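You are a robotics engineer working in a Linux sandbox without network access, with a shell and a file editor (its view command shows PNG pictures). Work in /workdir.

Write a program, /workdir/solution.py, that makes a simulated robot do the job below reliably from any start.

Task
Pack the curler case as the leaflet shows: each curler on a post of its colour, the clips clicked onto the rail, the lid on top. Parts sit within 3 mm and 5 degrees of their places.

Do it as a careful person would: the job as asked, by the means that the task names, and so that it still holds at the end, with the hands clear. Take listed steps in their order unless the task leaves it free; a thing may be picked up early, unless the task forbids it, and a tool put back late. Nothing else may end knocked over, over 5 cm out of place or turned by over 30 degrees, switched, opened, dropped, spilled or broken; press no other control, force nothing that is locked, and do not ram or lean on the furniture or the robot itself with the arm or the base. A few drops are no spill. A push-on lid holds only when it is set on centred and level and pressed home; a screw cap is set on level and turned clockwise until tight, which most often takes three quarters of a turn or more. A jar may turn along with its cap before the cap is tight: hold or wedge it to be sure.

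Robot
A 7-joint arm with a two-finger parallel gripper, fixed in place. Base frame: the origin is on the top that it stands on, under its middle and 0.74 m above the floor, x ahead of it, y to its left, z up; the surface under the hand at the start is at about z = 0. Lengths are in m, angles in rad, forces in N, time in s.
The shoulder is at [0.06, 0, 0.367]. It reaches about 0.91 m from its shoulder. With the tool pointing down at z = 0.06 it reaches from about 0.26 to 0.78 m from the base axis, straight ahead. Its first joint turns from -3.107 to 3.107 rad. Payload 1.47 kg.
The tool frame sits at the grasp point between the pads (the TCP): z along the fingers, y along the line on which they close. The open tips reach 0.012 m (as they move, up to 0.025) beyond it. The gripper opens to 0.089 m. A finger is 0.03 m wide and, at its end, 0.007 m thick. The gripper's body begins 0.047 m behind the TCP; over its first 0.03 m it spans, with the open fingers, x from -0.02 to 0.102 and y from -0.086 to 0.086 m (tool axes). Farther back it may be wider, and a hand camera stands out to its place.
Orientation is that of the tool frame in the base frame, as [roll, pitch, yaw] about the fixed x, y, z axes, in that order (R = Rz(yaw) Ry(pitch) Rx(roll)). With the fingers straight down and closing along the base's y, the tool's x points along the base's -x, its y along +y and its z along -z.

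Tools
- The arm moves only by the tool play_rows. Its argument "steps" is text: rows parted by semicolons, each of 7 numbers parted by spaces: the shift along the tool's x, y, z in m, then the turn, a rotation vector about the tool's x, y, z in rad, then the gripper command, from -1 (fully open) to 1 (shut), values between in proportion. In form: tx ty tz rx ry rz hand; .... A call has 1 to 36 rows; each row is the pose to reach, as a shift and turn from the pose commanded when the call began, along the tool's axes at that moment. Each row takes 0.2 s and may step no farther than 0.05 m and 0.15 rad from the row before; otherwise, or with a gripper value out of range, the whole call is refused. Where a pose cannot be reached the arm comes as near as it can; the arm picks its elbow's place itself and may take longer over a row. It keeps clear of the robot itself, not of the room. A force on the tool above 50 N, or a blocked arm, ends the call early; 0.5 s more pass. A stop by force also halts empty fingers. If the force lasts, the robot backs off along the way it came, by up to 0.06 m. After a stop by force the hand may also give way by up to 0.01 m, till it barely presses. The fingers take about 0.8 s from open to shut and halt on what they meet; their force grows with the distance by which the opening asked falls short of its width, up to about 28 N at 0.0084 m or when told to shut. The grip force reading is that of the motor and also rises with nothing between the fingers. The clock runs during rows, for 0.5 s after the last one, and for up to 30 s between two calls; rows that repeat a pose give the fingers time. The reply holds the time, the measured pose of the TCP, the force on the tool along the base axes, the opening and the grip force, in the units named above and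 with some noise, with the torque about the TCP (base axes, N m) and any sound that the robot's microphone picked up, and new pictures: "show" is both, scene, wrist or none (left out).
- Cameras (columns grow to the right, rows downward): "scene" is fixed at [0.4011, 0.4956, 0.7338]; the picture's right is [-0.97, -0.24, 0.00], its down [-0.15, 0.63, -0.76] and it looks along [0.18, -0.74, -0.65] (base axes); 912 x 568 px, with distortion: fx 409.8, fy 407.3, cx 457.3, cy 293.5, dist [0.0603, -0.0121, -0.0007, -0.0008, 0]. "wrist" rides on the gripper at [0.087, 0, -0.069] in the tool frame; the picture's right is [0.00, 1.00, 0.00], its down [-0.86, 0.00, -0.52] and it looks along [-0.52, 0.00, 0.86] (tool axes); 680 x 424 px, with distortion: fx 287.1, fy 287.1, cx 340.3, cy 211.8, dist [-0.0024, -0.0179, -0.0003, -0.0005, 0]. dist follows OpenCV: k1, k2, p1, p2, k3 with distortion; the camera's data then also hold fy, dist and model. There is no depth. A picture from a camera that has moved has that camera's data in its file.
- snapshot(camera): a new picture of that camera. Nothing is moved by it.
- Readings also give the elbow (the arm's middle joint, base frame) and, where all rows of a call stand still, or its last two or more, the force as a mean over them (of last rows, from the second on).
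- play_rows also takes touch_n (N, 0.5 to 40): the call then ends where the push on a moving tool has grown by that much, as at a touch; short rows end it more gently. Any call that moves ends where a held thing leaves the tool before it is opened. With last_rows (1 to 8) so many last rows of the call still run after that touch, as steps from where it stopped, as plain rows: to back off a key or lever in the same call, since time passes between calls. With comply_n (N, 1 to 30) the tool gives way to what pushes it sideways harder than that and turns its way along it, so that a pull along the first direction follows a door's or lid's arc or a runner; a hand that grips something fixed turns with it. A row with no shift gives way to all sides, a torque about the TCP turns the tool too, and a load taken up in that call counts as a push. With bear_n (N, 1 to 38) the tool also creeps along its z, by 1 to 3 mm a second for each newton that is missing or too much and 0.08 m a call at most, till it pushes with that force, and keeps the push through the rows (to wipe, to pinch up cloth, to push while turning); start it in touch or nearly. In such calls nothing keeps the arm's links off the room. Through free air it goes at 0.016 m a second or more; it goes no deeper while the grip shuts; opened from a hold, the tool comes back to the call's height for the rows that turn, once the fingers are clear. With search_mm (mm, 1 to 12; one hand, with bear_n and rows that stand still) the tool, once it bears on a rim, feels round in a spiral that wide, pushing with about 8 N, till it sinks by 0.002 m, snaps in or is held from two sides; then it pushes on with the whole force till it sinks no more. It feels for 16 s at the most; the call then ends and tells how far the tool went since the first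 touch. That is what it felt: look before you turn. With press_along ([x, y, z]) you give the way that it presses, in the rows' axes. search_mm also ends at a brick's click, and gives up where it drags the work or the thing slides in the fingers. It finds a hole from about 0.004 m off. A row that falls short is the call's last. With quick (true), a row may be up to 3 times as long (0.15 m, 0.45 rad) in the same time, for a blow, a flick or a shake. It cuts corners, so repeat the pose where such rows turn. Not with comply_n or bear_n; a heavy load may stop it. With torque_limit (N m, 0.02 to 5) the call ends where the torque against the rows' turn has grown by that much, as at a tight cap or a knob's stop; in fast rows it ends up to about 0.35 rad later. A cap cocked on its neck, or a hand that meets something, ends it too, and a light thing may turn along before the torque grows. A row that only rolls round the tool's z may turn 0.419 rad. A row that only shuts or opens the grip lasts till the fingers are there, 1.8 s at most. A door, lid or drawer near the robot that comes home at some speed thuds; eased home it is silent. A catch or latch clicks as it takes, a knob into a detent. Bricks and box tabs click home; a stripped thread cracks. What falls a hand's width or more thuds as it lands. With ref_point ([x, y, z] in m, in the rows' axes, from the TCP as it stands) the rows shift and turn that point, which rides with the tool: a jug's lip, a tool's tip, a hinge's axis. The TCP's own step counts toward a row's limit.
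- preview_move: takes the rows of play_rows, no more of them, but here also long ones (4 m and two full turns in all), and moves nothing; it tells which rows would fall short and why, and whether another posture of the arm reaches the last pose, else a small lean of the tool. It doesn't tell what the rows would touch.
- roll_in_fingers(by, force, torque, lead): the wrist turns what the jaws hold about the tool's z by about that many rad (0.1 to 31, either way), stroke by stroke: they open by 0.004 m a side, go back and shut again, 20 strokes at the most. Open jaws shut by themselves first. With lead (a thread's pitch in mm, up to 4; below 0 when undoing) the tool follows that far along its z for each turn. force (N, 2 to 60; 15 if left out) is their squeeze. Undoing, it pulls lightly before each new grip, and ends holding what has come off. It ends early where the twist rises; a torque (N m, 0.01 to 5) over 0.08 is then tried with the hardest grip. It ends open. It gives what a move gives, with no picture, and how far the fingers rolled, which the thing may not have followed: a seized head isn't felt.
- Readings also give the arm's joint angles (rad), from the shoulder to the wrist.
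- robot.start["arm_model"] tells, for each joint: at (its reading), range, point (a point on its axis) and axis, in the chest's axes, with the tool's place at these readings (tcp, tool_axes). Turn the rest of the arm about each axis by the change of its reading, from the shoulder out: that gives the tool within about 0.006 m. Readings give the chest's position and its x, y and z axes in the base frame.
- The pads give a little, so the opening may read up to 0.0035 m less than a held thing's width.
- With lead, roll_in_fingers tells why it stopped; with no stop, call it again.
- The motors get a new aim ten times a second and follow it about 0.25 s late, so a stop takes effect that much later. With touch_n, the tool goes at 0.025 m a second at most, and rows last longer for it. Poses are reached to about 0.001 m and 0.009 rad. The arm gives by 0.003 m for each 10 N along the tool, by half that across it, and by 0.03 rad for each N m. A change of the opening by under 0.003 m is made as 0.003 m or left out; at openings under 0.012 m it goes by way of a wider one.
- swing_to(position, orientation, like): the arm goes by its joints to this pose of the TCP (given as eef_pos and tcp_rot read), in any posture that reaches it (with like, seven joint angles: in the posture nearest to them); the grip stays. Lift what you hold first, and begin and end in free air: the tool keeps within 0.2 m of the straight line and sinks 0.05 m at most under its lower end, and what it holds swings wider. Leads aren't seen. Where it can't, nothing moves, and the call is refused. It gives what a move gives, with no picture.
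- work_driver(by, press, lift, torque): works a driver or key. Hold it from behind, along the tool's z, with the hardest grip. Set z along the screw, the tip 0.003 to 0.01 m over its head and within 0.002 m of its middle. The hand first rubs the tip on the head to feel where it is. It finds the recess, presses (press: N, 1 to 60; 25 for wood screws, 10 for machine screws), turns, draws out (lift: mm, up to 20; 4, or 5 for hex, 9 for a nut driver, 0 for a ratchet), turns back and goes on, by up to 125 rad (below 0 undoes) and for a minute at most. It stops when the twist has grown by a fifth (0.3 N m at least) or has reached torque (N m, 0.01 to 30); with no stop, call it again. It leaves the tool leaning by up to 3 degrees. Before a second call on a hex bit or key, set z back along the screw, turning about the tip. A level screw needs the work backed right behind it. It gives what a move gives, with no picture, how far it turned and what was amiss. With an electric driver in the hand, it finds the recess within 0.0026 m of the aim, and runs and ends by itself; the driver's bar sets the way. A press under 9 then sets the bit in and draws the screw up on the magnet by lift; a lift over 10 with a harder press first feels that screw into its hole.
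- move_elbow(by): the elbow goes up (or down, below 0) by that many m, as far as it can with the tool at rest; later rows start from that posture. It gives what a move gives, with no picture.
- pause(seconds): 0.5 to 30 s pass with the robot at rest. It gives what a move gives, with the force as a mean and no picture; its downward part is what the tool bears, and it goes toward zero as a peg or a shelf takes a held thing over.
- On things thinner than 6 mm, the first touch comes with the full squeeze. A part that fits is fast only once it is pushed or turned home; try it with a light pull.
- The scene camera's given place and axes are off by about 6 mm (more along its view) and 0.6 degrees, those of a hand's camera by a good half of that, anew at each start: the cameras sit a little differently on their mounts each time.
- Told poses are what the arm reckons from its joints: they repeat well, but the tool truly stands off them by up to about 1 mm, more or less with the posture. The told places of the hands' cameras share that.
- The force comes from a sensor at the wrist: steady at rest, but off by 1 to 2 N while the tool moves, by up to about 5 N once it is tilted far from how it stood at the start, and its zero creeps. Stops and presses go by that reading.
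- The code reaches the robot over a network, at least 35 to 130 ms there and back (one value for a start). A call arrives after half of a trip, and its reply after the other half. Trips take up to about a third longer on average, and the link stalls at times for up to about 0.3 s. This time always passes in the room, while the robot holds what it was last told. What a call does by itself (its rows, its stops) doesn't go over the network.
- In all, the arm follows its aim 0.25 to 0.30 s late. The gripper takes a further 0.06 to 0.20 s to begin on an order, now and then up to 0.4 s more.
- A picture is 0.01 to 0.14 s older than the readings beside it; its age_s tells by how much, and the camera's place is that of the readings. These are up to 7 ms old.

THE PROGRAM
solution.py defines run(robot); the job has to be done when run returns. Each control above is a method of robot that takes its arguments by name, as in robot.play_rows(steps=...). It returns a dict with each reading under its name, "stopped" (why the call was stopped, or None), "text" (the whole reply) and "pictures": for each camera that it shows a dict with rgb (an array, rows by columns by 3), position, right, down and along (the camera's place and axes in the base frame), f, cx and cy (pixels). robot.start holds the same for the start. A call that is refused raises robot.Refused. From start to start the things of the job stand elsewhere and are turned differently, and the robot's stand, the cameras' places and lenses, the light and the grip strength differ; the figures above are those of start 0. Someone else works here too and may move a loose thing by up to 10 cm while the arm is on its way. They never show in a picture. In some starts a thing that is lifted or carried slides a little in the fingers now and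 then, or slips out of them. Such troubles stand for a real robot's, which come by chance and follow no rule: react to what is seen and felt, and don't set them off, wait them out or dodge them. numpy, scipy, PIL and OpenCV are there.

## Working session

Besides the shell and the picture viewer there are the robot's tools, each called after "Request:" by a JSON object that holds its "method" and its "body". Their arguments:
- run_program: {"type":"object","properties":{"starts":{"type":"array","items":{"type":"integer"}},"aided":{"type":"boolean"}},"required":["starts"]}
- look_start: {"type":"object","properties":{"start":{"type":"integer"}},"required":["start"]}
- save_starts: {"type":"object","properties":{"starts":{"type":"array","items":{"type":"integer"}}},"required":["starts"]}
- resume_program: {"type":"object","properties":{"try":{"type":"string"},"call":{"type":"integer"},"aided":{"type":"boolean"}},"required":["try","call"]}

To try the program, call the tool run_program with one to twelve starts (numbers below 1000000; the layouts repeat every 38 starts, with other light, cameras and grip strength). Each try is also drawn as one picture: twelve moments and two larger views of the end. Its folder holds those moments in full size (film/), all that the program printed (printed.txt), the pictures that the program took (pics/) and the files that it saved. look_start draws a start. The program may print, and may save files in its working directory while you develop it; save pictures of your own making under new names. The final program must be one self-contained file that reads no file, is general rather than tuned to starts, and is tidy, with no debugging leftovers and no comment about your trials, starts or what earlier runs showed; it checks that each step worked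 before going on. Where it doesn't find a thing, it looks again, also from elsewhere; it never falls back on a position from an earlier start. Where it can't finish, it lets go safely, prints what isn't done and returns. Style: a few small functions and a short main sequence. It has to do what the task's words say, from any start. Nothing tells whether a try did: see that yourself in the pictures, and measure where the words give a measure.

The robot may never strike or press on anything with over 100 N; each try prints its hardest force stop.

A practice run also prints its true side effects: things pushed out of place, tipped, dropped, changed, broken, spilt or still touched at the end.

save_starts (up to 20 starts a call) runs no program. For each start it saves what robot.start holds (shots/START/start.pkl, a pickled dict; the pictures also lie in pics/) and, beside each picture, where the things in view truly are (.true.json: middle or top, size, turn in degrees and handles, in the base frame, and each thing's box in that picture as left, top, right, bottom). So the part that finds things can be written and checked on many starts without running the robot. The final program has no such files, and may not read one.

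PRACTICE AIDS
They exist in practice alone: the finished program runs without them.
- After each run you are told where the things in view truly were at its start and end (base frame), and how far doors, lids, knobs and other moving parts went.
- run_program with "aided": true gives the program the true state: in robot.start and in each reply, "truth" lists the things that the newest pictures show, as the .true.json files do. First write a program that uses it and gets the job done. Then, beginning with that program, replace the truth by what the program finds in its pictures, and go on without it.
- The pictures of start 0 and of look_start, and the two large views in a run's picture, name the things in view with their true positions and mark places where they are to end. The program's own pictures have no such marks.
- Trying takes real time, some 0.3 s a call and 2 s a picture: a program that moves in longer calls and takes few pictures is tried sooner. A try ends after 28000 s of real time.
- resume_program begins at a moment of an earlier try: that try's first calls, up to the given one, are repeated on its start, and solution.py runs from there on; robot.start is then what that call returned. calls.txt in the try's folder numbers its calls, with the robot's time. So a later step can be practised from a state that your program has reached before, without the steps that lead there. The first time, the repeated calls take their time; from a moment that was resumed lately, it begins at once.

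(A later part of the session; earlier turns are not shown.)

Request:
{"method": "run_program", "body": {"starts": [29,32,35,38,39,40,41,42,43,44], "aided": true}}

```text
start 29: the program ran to its end; ended at 737 s after 383 calls; force stops 0; side effects: none; picture: runs/020_start29/film.png
truly, at the start (base frame, m): large purple curler middle [0.339, 0.114, 0.045], turned 135.0 degrees; large purple curler middle [0.384, -0.033, 0.045], turned 135.0 degrees; large purple curler middle [0.285, -0.036, 0.045], turned 135.0 degrees; medium teal curler middle [0.435, 0.018, 0.045], turned 135.0 degrees; medium teal curler middle [0.288, 0.063, 0.045], turned 135.0 degrees; medium teal curler middle [0.333, -0.084, 0.045], turned 135.0 degrees; small orange curler middle [0.387, 0.066, 0.045], turned 135.0 degrees; small orange curler middle [0.336, 0.015, 0.045], turned 135.0 degrees; small orange curler middle [0.237, 0.012, 0.045], turned 135.0 degrees; curler case lid middle [0.614, -0.373, 0.06], turned 135.0 degrees; pink curler clip middle [0.778, -0.311, 0.031], turned 135.0 degrees; pink curler clip middle [0.737, -0.27, 0.031], turned 135.0 degrees; pink curler clip middle [0.696, -0.229, 0.031], turned 135.0 degrees; pink curler clip middle [0.655, -0.188, 0.031], turned 135.0 degrees; roller case leaflet middle [0.258, -0.398, 0.133], turned 140.0 degrees; curler case middle [0.474, -0.17, 0.051], turned 135.0 degrees
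truly, at the end (base frame, m): large purple curler middle [0.451, -0.216, 0.079], turned -156.0 degrees; large purple curler middle [0.487, -0.251, 0.079], turned 126.0 degrees; large purple curler middle [0.416, -0.181, 0.079], turned 83.0 degrees; medium teal curler middle [0.522, -0.216, 0.079], turned 154.0 degrees; medium teal curler middle [0.451, -0.145, 0.079], turned -177.0 degrees; medium teal curler middle [0.487, -0.181, 0.079], turned 154.0 degrees; small orange curler middle [0.555, -0.183, 0.079], turned 160.0 degrees; small orange curler middle [0.519, -0.148, 0.079], turned 146.0 degrees; small orange curler middle [0.484, -0.113, 0.079], turned -163.0 degrees; curler case lid middle [0.472, -0.17, 0.094], turned 135.0 degrees; pink curler clip middle [0.455, -0.08, 0.074], turned -45.0 degrees; pink curler clip middle [0.431, -0.104, 0.074], turned 135.0 degrees; pink curler clip middle [0.383, -0.152, 0.074], turned 135.0 degrees; pink curler clip middle [0.407, -0.128, 0.074], turned 135.0 degrees; curler case middle [0.473, -0.169, 0.051], turned 135.0 degrees; roller case work board middle [0.474, -0.17, 0.009], turned 135.0 degrees
The case is packed.

start 32: the program ran to its end; ended at 738 s after 385 calls; force stops 0; side effects: none; picture: runs/020_start32/film.png
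truly, at the start (base frame, m): large purple curler middle [0.339, 0.114, 0.045], turned 135.0 degrees; large purple curler middle [0.384, -0.033, 0.045], turned 135.0 degrees; large purple curler middle [0.285, -0.036, 0.045], turned 135.0 degrees; medium teal curler middle [0.435, 0.018, 0.045], turned 135.0 degrees; medium teal curler middle [0.288, 0.063, 0.045], turned 135.0 degrees; medium teal curler middle [0.333, -0.084, 0.045], turned 135.0 degrees; small orange curler middle [0.387, 0.066, 0.045], turned 135.0 degrees; small orange curler middle [0.336, 0.015, 0.045], turned 135.0 degrees; small orange curler middle [0.237, 0.012, 0.045], turned 135.0 degrees; curler case lid middle [0.614, -0.373, 0.06], turned 135.0 degrees; pink curler clip middle [0.778, -0.311, 0.031], turned 135.0 degrees; pink curler clip middle [0.737, -0.27, 0.031], turned 135.0 degrees; pink curler clip middle [0.696, -0.229, 0.031], turned 135.0 degrees; pink curler clip middle [0.655, -0.188, 0.031], turned 135.0 degrees; curler case middle [0.474, -0.17, 0.051], turned 135.0 degrees; roller case work board middle [0.474, -0.17, 0.009], turned 135.0 degrees
truly, at the end (base frame, m): large purple curler middle [0.452, -0.216, 0.079], turned 122.0 degrees; large purple curler middle [0.487, -0.251, 0.079], turned 133.0 degrees; large purple curler middle [0.416, -0.181, 0.079], turned 102.0 degrees; medium teal curler middle [0.522, -0.216, 0.079], turned 109.0 degrees; medium teal curler middle [0.451, -0.145, 0.079], turned -178.0 degrees; medium teal curler middle [0.487, -0.181, 0.079], turned 147.0 degrees; small orange curler middle [0.555, -0.183, 0.079], turned 151.0 degrees; small orange curler middle [0.519, -0.148, 0.079], turned 149.0 degrees; small orange curler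 middle [0.484, -0.113, 0.079], turned -173.0 degrees; curler case lid middle [0.472, -0.169, 0.094], turned 135.0 degrees; pink curler clip middle [0.455, -0.08, 0.074], turned -45.0 degrees; pink curler clip middle [0.431, -0.104, 0.074], turned 135.0 degrees; pink curler clip middle [0.407, -0.128, 0.074], turned 135.0 degrees; pink curler clip middle [0.383, -0.152, 0.074], turned 135.0 degrees; curler case middle [0.473, -0.169, 0.051], turned 135.0 degrees; roller case work board middle [0.474, -0.17, 0.009], turned 135.0 degrees
The case is packed.

start 35: the program ran to its end; ended at 805 s after 417 calls; force stops 0; side effects: none; picture: runs/020_start35/film.png
truly, at the start (base frame, m): large purple curler middle [0.339, 0.114, 0.045], turned 135.0 degrees; large purple curler middle [0.384, -0.033, 0.045], turned 135.0 degrees; large purple curler middle [0.285, -0.036, 0.045], turned 135.0 degrees; medium teal curler middle [0.435, 0.018, 0.045], turned 135.0 degrees; medium teal curler middle [0.288, 0.063, 0.045], turned 135.0 degrees; medium teal curler middle [0.333, -0.084, 0.045], turned 135.0 degrees; small orange curler middle [0.387, 0.066, 0.045], turned 135.0 degrees; small orange curler middle [0.336, 0.015, 0.045], turned 135.0 degrees; small orange curler middle [0.237, 0.012, 0.045], turned 135.0 degrees; curler case lid middle [0.614, -0.373, 0.06], turned 135.0 degrees; pink curler clip middle [0.778, -0.311, 0.031], turned 135.0 degrees; pink curler clip middle [0.737, -0.27, 0.031], turned 135.0 degrees; pink curler clip middle [0.696, -0.229, 0.031], turned 135.0 degrees; pink curler clip middle [0.655, -0.188, 0.031], turned 135.0 degrees; curler case middle [0.474, -0.17, 0.051], turned 135.0 degrees; roller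 case work board middle [0.474, -0.17, 0.009], turned 135.0 degrees
truly, at the end (base frame, m): large purple curler middle [0.451, -0.216, 0.079], turned 121.0 degrees; large purple curler middle [0.487, -0.251, 0.079], turned 136.0 degrees; large purple curler middle [0.416, -0.18, 0.079], turned 114.0 degrees; medium teal curler middle [0.522, -0.216, 0.079], turned 113.0 degrees; medium teal curler middle [0.452, -0.145, 0.079], turned 176.0 degrees; medium teal curler middle [0.487, -0.18, 0.079], turned 141.0 degrees; small orange curler middle [0.555, -0.183, 0.079], turned 152.0 degrees; small orange curler middle [0.52, -0.148, 0.079], turned 139.0 degrees; small orange curler middle [0.484, -0.113, 0.079], turned -170.0 degrees; curler case lid middle [0.472, -0.169, 0.094], turned 135.0 degrees; pink curler clip middle [0.456, -0.08, 0.074], turned -45.0 degrees; pink curler clip middle [0.432, -0.104, 0.074], turned 135.0 degrees; pink curler clip middle [0.383, -0.151, 0.074], turned 135.0 degrees; pink curler clip middle [0.407, -0.127, 0.074], turned 135.0 degrees; curler case middle [0.473, -0.169, 0.051], turned 135.0 degrees; roller case work board middle [0.474, -0.17, 0.009], turned 135.0 degrees
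Looking again: the purple curler is no longer where it was
The case is packed.

start 38: the program ran to its end; ended at 955 s after 507 calls; force stops 0; side effects: none; picture: runs/020_start38/film.png
truly, at the start (base frame, m): large purple curler middle [0.339, 0.114, 0.045], turned 135.0 degrees; large purple curler middle [0.384, -0.033, 0.045], turned 135.0 degrees; large purple curler middle [0.285, -0.036, 0.045], turned 135.0 degrees; medium teal curler middle [0.435, 0.018, 0.045], turned 135.0 degrees; medium teal curler middle [0.288, 0.063, 0.045], turned 135.0 degrees; medium teal curler middle [0.333, -0.084, 0.045], turned 135.0 degrees; small orange curler middle [0.387, 0.066, 0.045], turned 135.0 degrees; small orange curler middle [0.336, 0.015, 0.045], turned 135.0 degrees; small orange curler middle [0.237, 0.012, 0.045], turned 135.0 degrees; curler case lid middle [0.614, -0.373, 0.06], turned 135.0 degrees; pink curler clip middle [0.778, -0.311, 0.031], turned 135.0 degrees; pink curler clip middle [0.737, -0.27, 0.031], turned 135.0 degrees; pink curler clip middle [0.696, -0.229, 0.031], turned 135.0 degrees; pink curler clip middle [0.655, -0.188, 0.031], turned 135.0 degrees; curler case middle [0.474, -0.17, 0.051], turned 135.0 degrees; roller case work board middle [0.474, -0.17, 0.009], turned 135.0 degrees
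truly, at the end (base frame, m): large purple curler middle [0.453, -0.217, 0.079], turned 119.0 degrees; large purple curler middle [0.488, -0.252, 0.079], turned 134.0 degrees; large purple curler middle [0.417, -0.181, 0.079], turned 81.0 degrees; medium teal curler middle [0.523, -0.217, 0.079], turned 119.0 degrees; medium teal curler middle [0.453, -0.146, 0.079], turned 172.0 degrees; medium teal curler middle [0.488, -0.181, 0.079], turned 149.0 degrees; small orange curler middle [0.556, -0.185, 0.079], turned 151.0 degrees; small orange curler middle [0.521, -0.15, 0.079], turned 155.0 degrees; small orange curler middle [0.486, -0.114, 0.079], turned -162.0 degrees; curler case lid middle [0.473, -0.17, 0.094], turned 135.0 degrees; pink curler clip middle [0.457, -0.08, 0.074], turned -45.0 degrees; pink curler clip middle [0.433, -0.104, 0.074], turned 135.0 degrees; pink curler clip middle [0.384, -0.152, 0.074], turned 135.0 degrees; pink curler clip middle [0.409, -0.128, 0.074], turned 135.0 degrees; curler case middle [0.474, -0.17, 0.051], turned 135.0 degrees; roller case work board middle [0.474, -0.17, 0.009], turned 135.0 degrees
Looking again: the purple curler is no longer where it was
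Looking again: a lid is not in its place
The case is packed.

start 39: the program ran to its end; ended at 731 s after 384 calls; force stops 0; side effects: none; picture: runs/020_start39/film.png
truly, at the start (base frame, m): large purple curler middle [0.339, 0.114, 0.045], turned 135.0 degrees; large purple curler middle [0.384, -0.033, 0.045], turned 135.0 degrees; large purple curler middle [0.285, -0.036, 0.045], turned 135.0 degrees; medium teal curler middle [0.435, 0.018, 0.045], turned 135.0 degrees; medium teal curler middle [0.288, 0.063, 0.045], turned 135.0 degrees; medium teal curler middle [0.333, -0.084, 0.045], turned 135.0 degrees; small orange curler middle [0.387, 0.066, 0.045], turned 135.0 degrees; small orange curler middle [0.336, 0.015, 0.045], turned 135.0 degrees; small orange curler middle [0.237, 0.012, 0.045], turned 135.0 degrees; curler case lid middle [0.614, -0.373, 0.06], turned 135.0 degrees; pink curler clip middle [0.778, -0.311, 0.031], turned 135.0 degrees; pink curler clip middle [0.737, -0.27, 0.031], turned 135.0 degrees; pink curler clip middle [0.696, -0.229, 0.031], turned 135.0 degrees; pink curler clip middle [0.655, -0.188, 0.031], turned 135.0 degrees; roller case leaflet middle [0.234, -0.337, 0.133], turned 136.0 degrees; curler case middle [0.474, -0.17, 0.051], turned 135.0 degrees
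truly, at the end (base frame, m): large purple curler middle [0.452, -0.216, 0.079], turned 128.0 degrees; large purple curler middle [0.487, -0.251, 0.079], turned 135.0 degrees; large purple curler middle [0.416, -0.18, 0.079], turned 98.0 degrees; medium teal curler middle [0.522, -0.216, 0.079], turned 172.0 degrees; medium teal curler middle [0.451, -0.145, 0.079], turned 168.0 degrees; medium teal curler middle [0.487, -0.18, 0.079], turned 144.0 degrees; small orange curler middle [0.555, -0.183, 0.079], turned 159.0 degrees; small orange curler middle [0.52, -0.148, 0.079], turned 148.0 degrees; small orange curler middle [0.484, -0.113, 0.079], turned -170.0 degrees; curler case lid middle [0.472, -0.169, 0.094], turned 135.0 degrees; pink curler clip middle [0.456, -0.079, 0.074], turned -45.0 degrees; pink curler clip middle [0.432, -0.103, 0.074], turned 135.0 degrees; pink curler clip middle [0.407, -0.127, 0.074], turned 135.0 degrees; pink curler clip middle [0.383, -0.151, 0.074], turned 135.0 degrees; curler case middle [0.473, -0.169, 0.051], turned 135.0 degrees; roller case work board middle [0.474, -0.169, 0.009], turned 135.0 degrees
The case is packed.

start 40: the program ran to its end; ended at 740 s after 379 calls; force stops 0; side effects: none; picture: runs/020_start40/film.png
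truly, at the start (base frame, m): large purple curler middle [0.339, 0.114, 0.045], turned 135.0 degrees; large purple curler middle [0.384, -0.033, 0.045], turned 135.0 degrees; large purple curler middle [0.285, -0.036, 0.045], turned 135.0 degrees; medium teal curler middle [0.435, 0.018, 0.045], turned 135.0 degrees; medium teal curler middle [0.288, 0.063, 0.045], turned 135.0 degrees; medium teal curler middle [0.333, -0.084, 0.045], turned 135.0 degrees; small orange curler middle [0.387, 0.066, 0.045], turned 135.0 degrees; small orange curler middle [0.336, 0.015, 0.045], turned 135.0 degrees; small orange curler middle [0.237, 0.012, 0.045], turned 135.0 degrees; curler case lid middle [0.614, -0.373, 0.06], turned 135.0 degrees; pink curler clip middle [0.778, -0.311, 0.031], turned 135.0 degrees; pink curler clip middle [0.737, -0.27, 0.031], turned 135.0 degrees; pink curler clip middle [0.696, -0.229, 0.031], turned 135.0 degrees; pink curler clip middle [0.655, -0.188, 0.031], turned 135.0 degrees; curler case middle [0.474, -0.17, 0.051], turned 135.0 degrees; roller case work board middle [0.474, -0.17, 0.009], turned 135.0 degrees
truly, at the end (base frame, m): large purple curler middle [0.452, -0.216, 0.079], turned 124.0 degrees; large purple curler middle [0.487, -0.251, 0.079], turned 130.0 degrees; large purple curler middle [0.416, -0.18, 0.079], turned 108.0 degrees; medium teal curler middle [0.522, -0.216, 0.079], turned 145.0 degrees; medium teal curler middle [0.452, -0.146, 0.079], turned 176.0 degrees; medium teal curler middle [0.487, -0.181, 0.079], turned 153.0 degrees; small orange curler middle [0.555, -0.183, 0.079], turned 150.0 degrees; small orange curler middle [0.519, -0.148, 0.079], turned 149.0 degrees; small orange curler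 middle [0.484, -0.113, 0.079], turned -163.0 degrees; curler case lid middle [0.473, -0.169, 0.094], turned 135.0 degrees; pink curler clip middle [0.455, -0.08, 0.074], turned -45.0 degrees; pink curler clip middle [0.431, -0.104, 0.074], turned 135.0 degrees; pink curler clip middle [0.407, -0.128, 0.074], turned 135.0 degrees; pink curler clip middle [0.383, -0.152, 0.074], turned 135.0 degrees; curler case middle [0.473, -0.169, 0.051], turned 135.0 degrees; roller case work board middle [0.474, -0.17, 0.009], turned 135.0 degrees
The case is packed.

start 41: the program ran to its end; ended at 742 s after 384 calls; force stops 0; side effects: none; picture: runs/020_start41/film.png
truly, at the start (base frame, m): large purple curler middle [0.339, 0.114, 0.045], turned 135.0 degrees; large purple curler middle [0.384, -0.033, 0.045], turned 135.0 degrees; large purple curler middle [0.285, -0.036, 0.045], turned 135.0 degrees; medium teal curler middle [0.435, 0.018, 0.045], turned 135.0 degrees; medium teal curler middle [0.288, 0.063, 0.045], turned 135.0 degrees; medium teal curler middle [0.333, -0.084, 0.045], turned 135.0 degrees; small orange curler middle [0.387, 0.066, 0.045], turned 135.0 degrees; small orange curler middle [0.336, 0.015, 0.045], turned 135.0 degrees; small orange curler middle [0.237, 0.012, 0.045], turned 135.0 degrees; curler case lid middle [0.614, -0.373, 0.06], turned 135.0 degrees; pink curler clip middle [0.778, -0.311, 0.031], turned 135.0 degrees; pink curler clip middle [0.737, -0.27, 0.031], turned 135.0 degrees; pink curler clip middle [0.696, -0.229, 0.031], turned 135.0 degrees; pink curler clip middle [0.655, -0.188, 0.031], turned 135.0 degrees; curler case middle [0.474, -0.17, 0.051], turned 135.0 degrees; roller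 case work board middle [0.474, -0.17, 0.009], turned 135.0 degrees
truly, at the end (base frame, m): large purple curler middle [0.452, -0.216, 0.079], turned 119.0 degrees; large purple curler middle [0.488, -0.251, 0.079], turned 136.0 degrees; large purple curler middle [0.417, -0.18, 0.079], turned 111.0 degrees; medium teal curler middle [0.523, -0.215, 0.079], turned 146.0 degrees; medium teal curler middle [0.452, -0.145, 0.079], turned 176.0 degrees; medium teal curler middle [0.487, -0.18, 0.079], turned 145.0 degrees; small orange curler middle [0.555, -0.183, 0.079], turned 159.0 degrees; small orange curler middle [0.52, -0.147, 0.079], turned 149.0 degrees; small orange curler middle [0.484, -0.112, 0.079], turned -168.0 degrees; curler case lid middle [0.473, -0.169, 0.094], turned 135.0 degrees; pink curler clip middle [0.456, -0.079, 0.074], turned -45.0 degrees; pink curler clip middle [0.432, -0.103, 0.074], turned 135.0 degrees; pink curler clip middle [0.384, -0.152, 0.074], turned 135.0 degrees; pink curler clip middle [0.408, -0.127, 0.074], turned 135.0 degrees; curler case middle [0.473, -0.169, 0.051], turned 135.0 degrees; roller case work board middle [0.474, -0.169, 0.009], turned 135.0 degrees
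The case is packed.

start 42: the program ran to its end; ended at 730 s after 386 calls; force stops 0; side effects: none; picture: runs/020_start42/film.png
truly, at the start (base frame, m): large purple curler middle [0.339, 0.114, 0.045], turned 135.0 degrees; large purple curler middle [0.384, -0.033, 0.045], turned 135.0 degrees; large purple curler middle [0.285, -0.036, 0.045], turned 135.0 degrees; medium teal curler middle [0.435, 0.018, 0.045], turned 135.0 degrees; medium teal curler middle [0.288, 0.063, 0.045], turned 135.0 degrees; medium teal curler middle [0.333, -0.084, 0.045], turned 135.0 degrees; small orange curler middle [0.387, 0.066, 0.045], turned 135.0 degrees; small orange curler middle [0.336, 0.015, 0.045], turned 135.0 degrees; small orange curler middle [0.237, 0.012, 0.045], turned 135.0 degrees; curler case lid middle [0.614, -0.373, 0.06], turned 135.0 degrees; pink curler clip middle [0.778, -0.311, 0.031], turned 135.0 degrees; pink curler clip middle [0.737, -0.27, 0.031], turned 135.0 degrees; pink curler clip middle [0.696, -0.229, 0.031], turned 135.0 degrees; pink curler clip middle [0.655, -0.188, 0.031], turned 135.0 degrees; curler case middle [0.474, -0.17, 0.051], turned 135.0 degrees; roller case work board middle [0.474, -0.17, 0.009], turned 135.0 degrees
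truly, at the end (base frame, m): large purple curler middle [0.452, -0.216, 0.079], turned -157.0 degrees; large purple curler middle [0.487, -0.251, 0.079], turned 130.0 degrees; large purple curler middle [0.416, -0.181, 0.079], turned 106.0 degrees; medium teal curler middle [0.523, -0.215, 0.079], turned 118.0 degrees; medium teal curler middle [0.452, -0.145, 0.079], turned 170.0 degrees; medium teal curler middle [0.487, -0.18, 0.079], turned 148.0 degrees; small orange curler middle [0.555, -0.183, 0.079], turned 153.0 degrees; small orange curler middle [0.52, -0.147, 0.079], turned 150.0 degrees; small orange curler middle [0.484, -0.112, 0.079], turned -173.0 degrees; curler case lid middle [0.473, -0.169, 0.094], turned 135.0 degrees; pink curler clip middle [0.455, -0.08, 0.074], turned -45.0 degrees; pink curler clip middle [0.431, -0.104, 0.074], turned 135.0 degrees; pink curler clip middle [0.383, -0.152, 0.074], turned 135.0 degrees; pink curler clip middle [0.407, -0.128, 0.074], turned 135.0 degrees; curler case middle [0.473, -0.169, 0.051], turned 135.0 degrees; roller case work board middle [0.474, -0.17, 0.009], turned 135.0 degrees
The case is packed.

start 43: the program ran to its end; ended at 912 s after 478 calls; force stops 0; side effects: none; picture: runs/020_start43/film.png
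truly, at the start (base frame, m): large purple curler middle [0.339, 0.114, 0.045], turned 135.0 degrees; large purple curler middle [0.384, -0.033, 0.045], turned 135.0 degrees; large purple curler middle [0.285, -0.036, 0.045], turned 135.0 degrees; medium teal curler middle [0.435, 0.018, 0.045], turned 135.0 degrees; medium teal curler middle [0.288, 0.063, 0.045], turned 135.0 degrees; medium teal curler middle [0.333, -0.084, 0.045], turned 135.0 degrees; small orange curler middle [0.387, 0.066, 0.045], turned 135.0 degrees; small orange curler middle [0.336, 0.015, 0.045], turned 135.0 degrees; small orange curler middle [0.237, 0.012, 0.045], turned 135.0 degrees; curler case lid middle [0.614, -0.373, 0.06], turned 135.0 degrees; pink curler clip middle [0.778, -0.311, 0.031], turned 135.0 degrees; pink curler clip middle [0.737, -0.27, 0.031], turned 135.0 degrees; pink curler clip middle [0.696, -0.229, 0.031], turned 135.0 degrees; pink curler clip middle [0.655, -0.188, 0.031], turned 135.0 degrees
truly, at the end (base frame, m): large purple curler middle [0.487, -0.251, 0.079], turned 154.0 degrees; large purple curler middle [0.452, -0.216, 0.079], turned 81.0 degrees; large purple curler middle [0.416, -0.181, 0.079], turned 84.0 degrees; medium teal curler middle [0.451, -0.145, 0.079], turned -94.0 degrees; medium teal curler middle [0.487, -0.18, 0.079], turned 179.0 degrees; medium teal curler middle [0.522, -0.216, 0.079], turned 166.0 degrees; small orange curler middle [0.555, -0.183, 0.079], turned 159.0 degrees; small orange curler middle [0.519, -0.148, 0.079], turned 153.0 degrees; small orange curler middle [0.484, -0.112, 0.079], turned -172.0 degrees; curler case lid middle [0.472, -0.169, 0.094], turned 135.0 degrees; pink curler clip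 middle [0.455, -0.079, 0.074], turned -46.0 degrees; pink curler clip middle [0.431, -0.104, 0.074], turned 135.0 degrees; pink curler clip middle [0.407, -0.128, 0.074], turned 135.0 degrees; pink curler clip middle [0.383, -0.152, 0.074], turned 135.0 degrees; curler case middle [0.473, -0.169, 0.051], turned 135.0 degrees; roller case work board middle [0.474, -0.17, 0.009], turned 135.0 degrees
Looking again: the purple curler is no longer where it was
Looking again: stopped in row 9: the held thing left the tool; the commanded pose is now the measured one
The case is packed.

start 44: the program ran to its end; ended at 724 s after 386 calls; force stops 0; side effects: none; picture: runs/020_start44/film.png
truly, at the start (base frame, m): large purple curler middle [0.339, 0.114, 0.045], turned 135.0 degrees; large purple curler middle [0.384, -0.033, 0.045], turned 135.0 degrees; large purple curler middle [0.285, -0.036, 0.045], turned 135.0 degrees; medium teal curler middle [0.435, 0.018, 0.045], turned 135.0 degrees; medium teal curler middle [0.288, 0.063, 0.045], turned 135.0 degrees; medium teal curler middle [0.333, -0.084, 0.045], turned 135.0 degrees; small orange curler middle [0.387, 0.066, 0.045], turned 135.0 degrees; small orange curler middle [0.336, 0.015, 0.045], turned 135.0 degrees; small orange curler middle [0.237, 0.012, 0.045], turned 135.0 degrees; curler case lid middle [0.614, -0.373, 0.06], turned 135.0 degrees; pink curler clip middle [0.778, -0.311, 0.031], turned 135.0 degrees; pink curler clip middle [0.737, -0.27, 0.031], turned 135.0 degrees; pink curler clip middle [0.696, -0.229, 0.031], turned 135.0 degrees; pink curler clip middle [0.655, -0.188, 0.031], turned 135.0 degrees
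truly, at the end (base frame, m): large purple curler middle [0.451, -0.216, 0.079], turned 121.0 degrees; large purple curler middle [0.487, -0.251, 0.079], turned 126.0 degrees; large purple curler middle [0.416, -0.181, 0.079], turned 82.0 degrees; medium teal curler middle [0.522, -0.216, 0.079], turned 132.0 degrees; medium teal curler middle [0.451, -0.145, 0.079], turned 173.0 degrees; medium teal curler middle [0.487, -0.18, 0.079], turned 144.0 degrees; small orange curler middle [0.555, -0.183, 0.079], turned 154.0 degrees; small orange curler middle [0.52, -0.148, 0.079], turned 147.0 degrees; small orange curler middle [0.484, -0.112, 0.079], turned -165.0 degrees; curler case lid middle [0.472, -0.169, 0.094], turned 135.0 degrees; pink curler clip middle [0.456, -0.079, 0.074], turned -44.0 degrees; pink curler clip middle [0.431, -0.103, 0.074], turned 135.0 degrees; pink curler clip middle [0.407, -0.128, 0.074], turned 136.0 degrees; pink curler clip middle [0.383, -0.152, 0.074], turned 135.0 degrees; curler case middle [0.473, -0.169, 0.051], turned 135.0 degrees; roller case work board middle [0.474, -0.17, 0.009], turned 135.0 degrees
The case is packed.
```

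```bash
cd /workdir; wc -l dev/src/*.py; ls runs | tail -15; cat dev/build.sh dev/summ.sh
```

```text
  248 dev/src/1_parts.py
  320 dev/src/2_see.py
  152 dev/src/3_arm.py
  183 dev/src/4_plan.py
  250 dev/src/5_job.py
   70 dev/src/dbg.py
   26 dev/src/drop.py
   28 dev/src/lidtest.py
   38 dev/src/resume.py
 1315 total
018_start33
018_start34
018_start35
018_start36
019_start29
020_start29
020_start32
020_start35
020_start38
020_start39
020_start40
020_start41
020_start42
020_start43
020_start44
#!/bin/sh
cd /workdir/dev
cat src/[0-9]_*.py > ../solution.py
[ "$1" = dbg ] && cat src/dbg.py >> ../solution.py
[ -n "$2" ] && cat src/$2.py >> ../solution.py
python -c "exec(open('/workdir/solution.py').read())" && wc -l ../solution.py
#!/bin/sh
# short summary of the logs of runs
cd /workdir/runs
for d in "$@"; do echo "== $d"; grep -n '!!\|stopped\|SHOWS False\|STAND\|LAY\|heard: [^s]\|search_mm\|HOLD.*slide.*[1-9]' $d/log.txt | grep -v 'no way there\|take_step\|!! deliver' | sed 's/mean force: [^|]*//; s/; the commanded pose is now the measured one//; s/ j \[[^]]*\]//' | cut -c1-200; done
```

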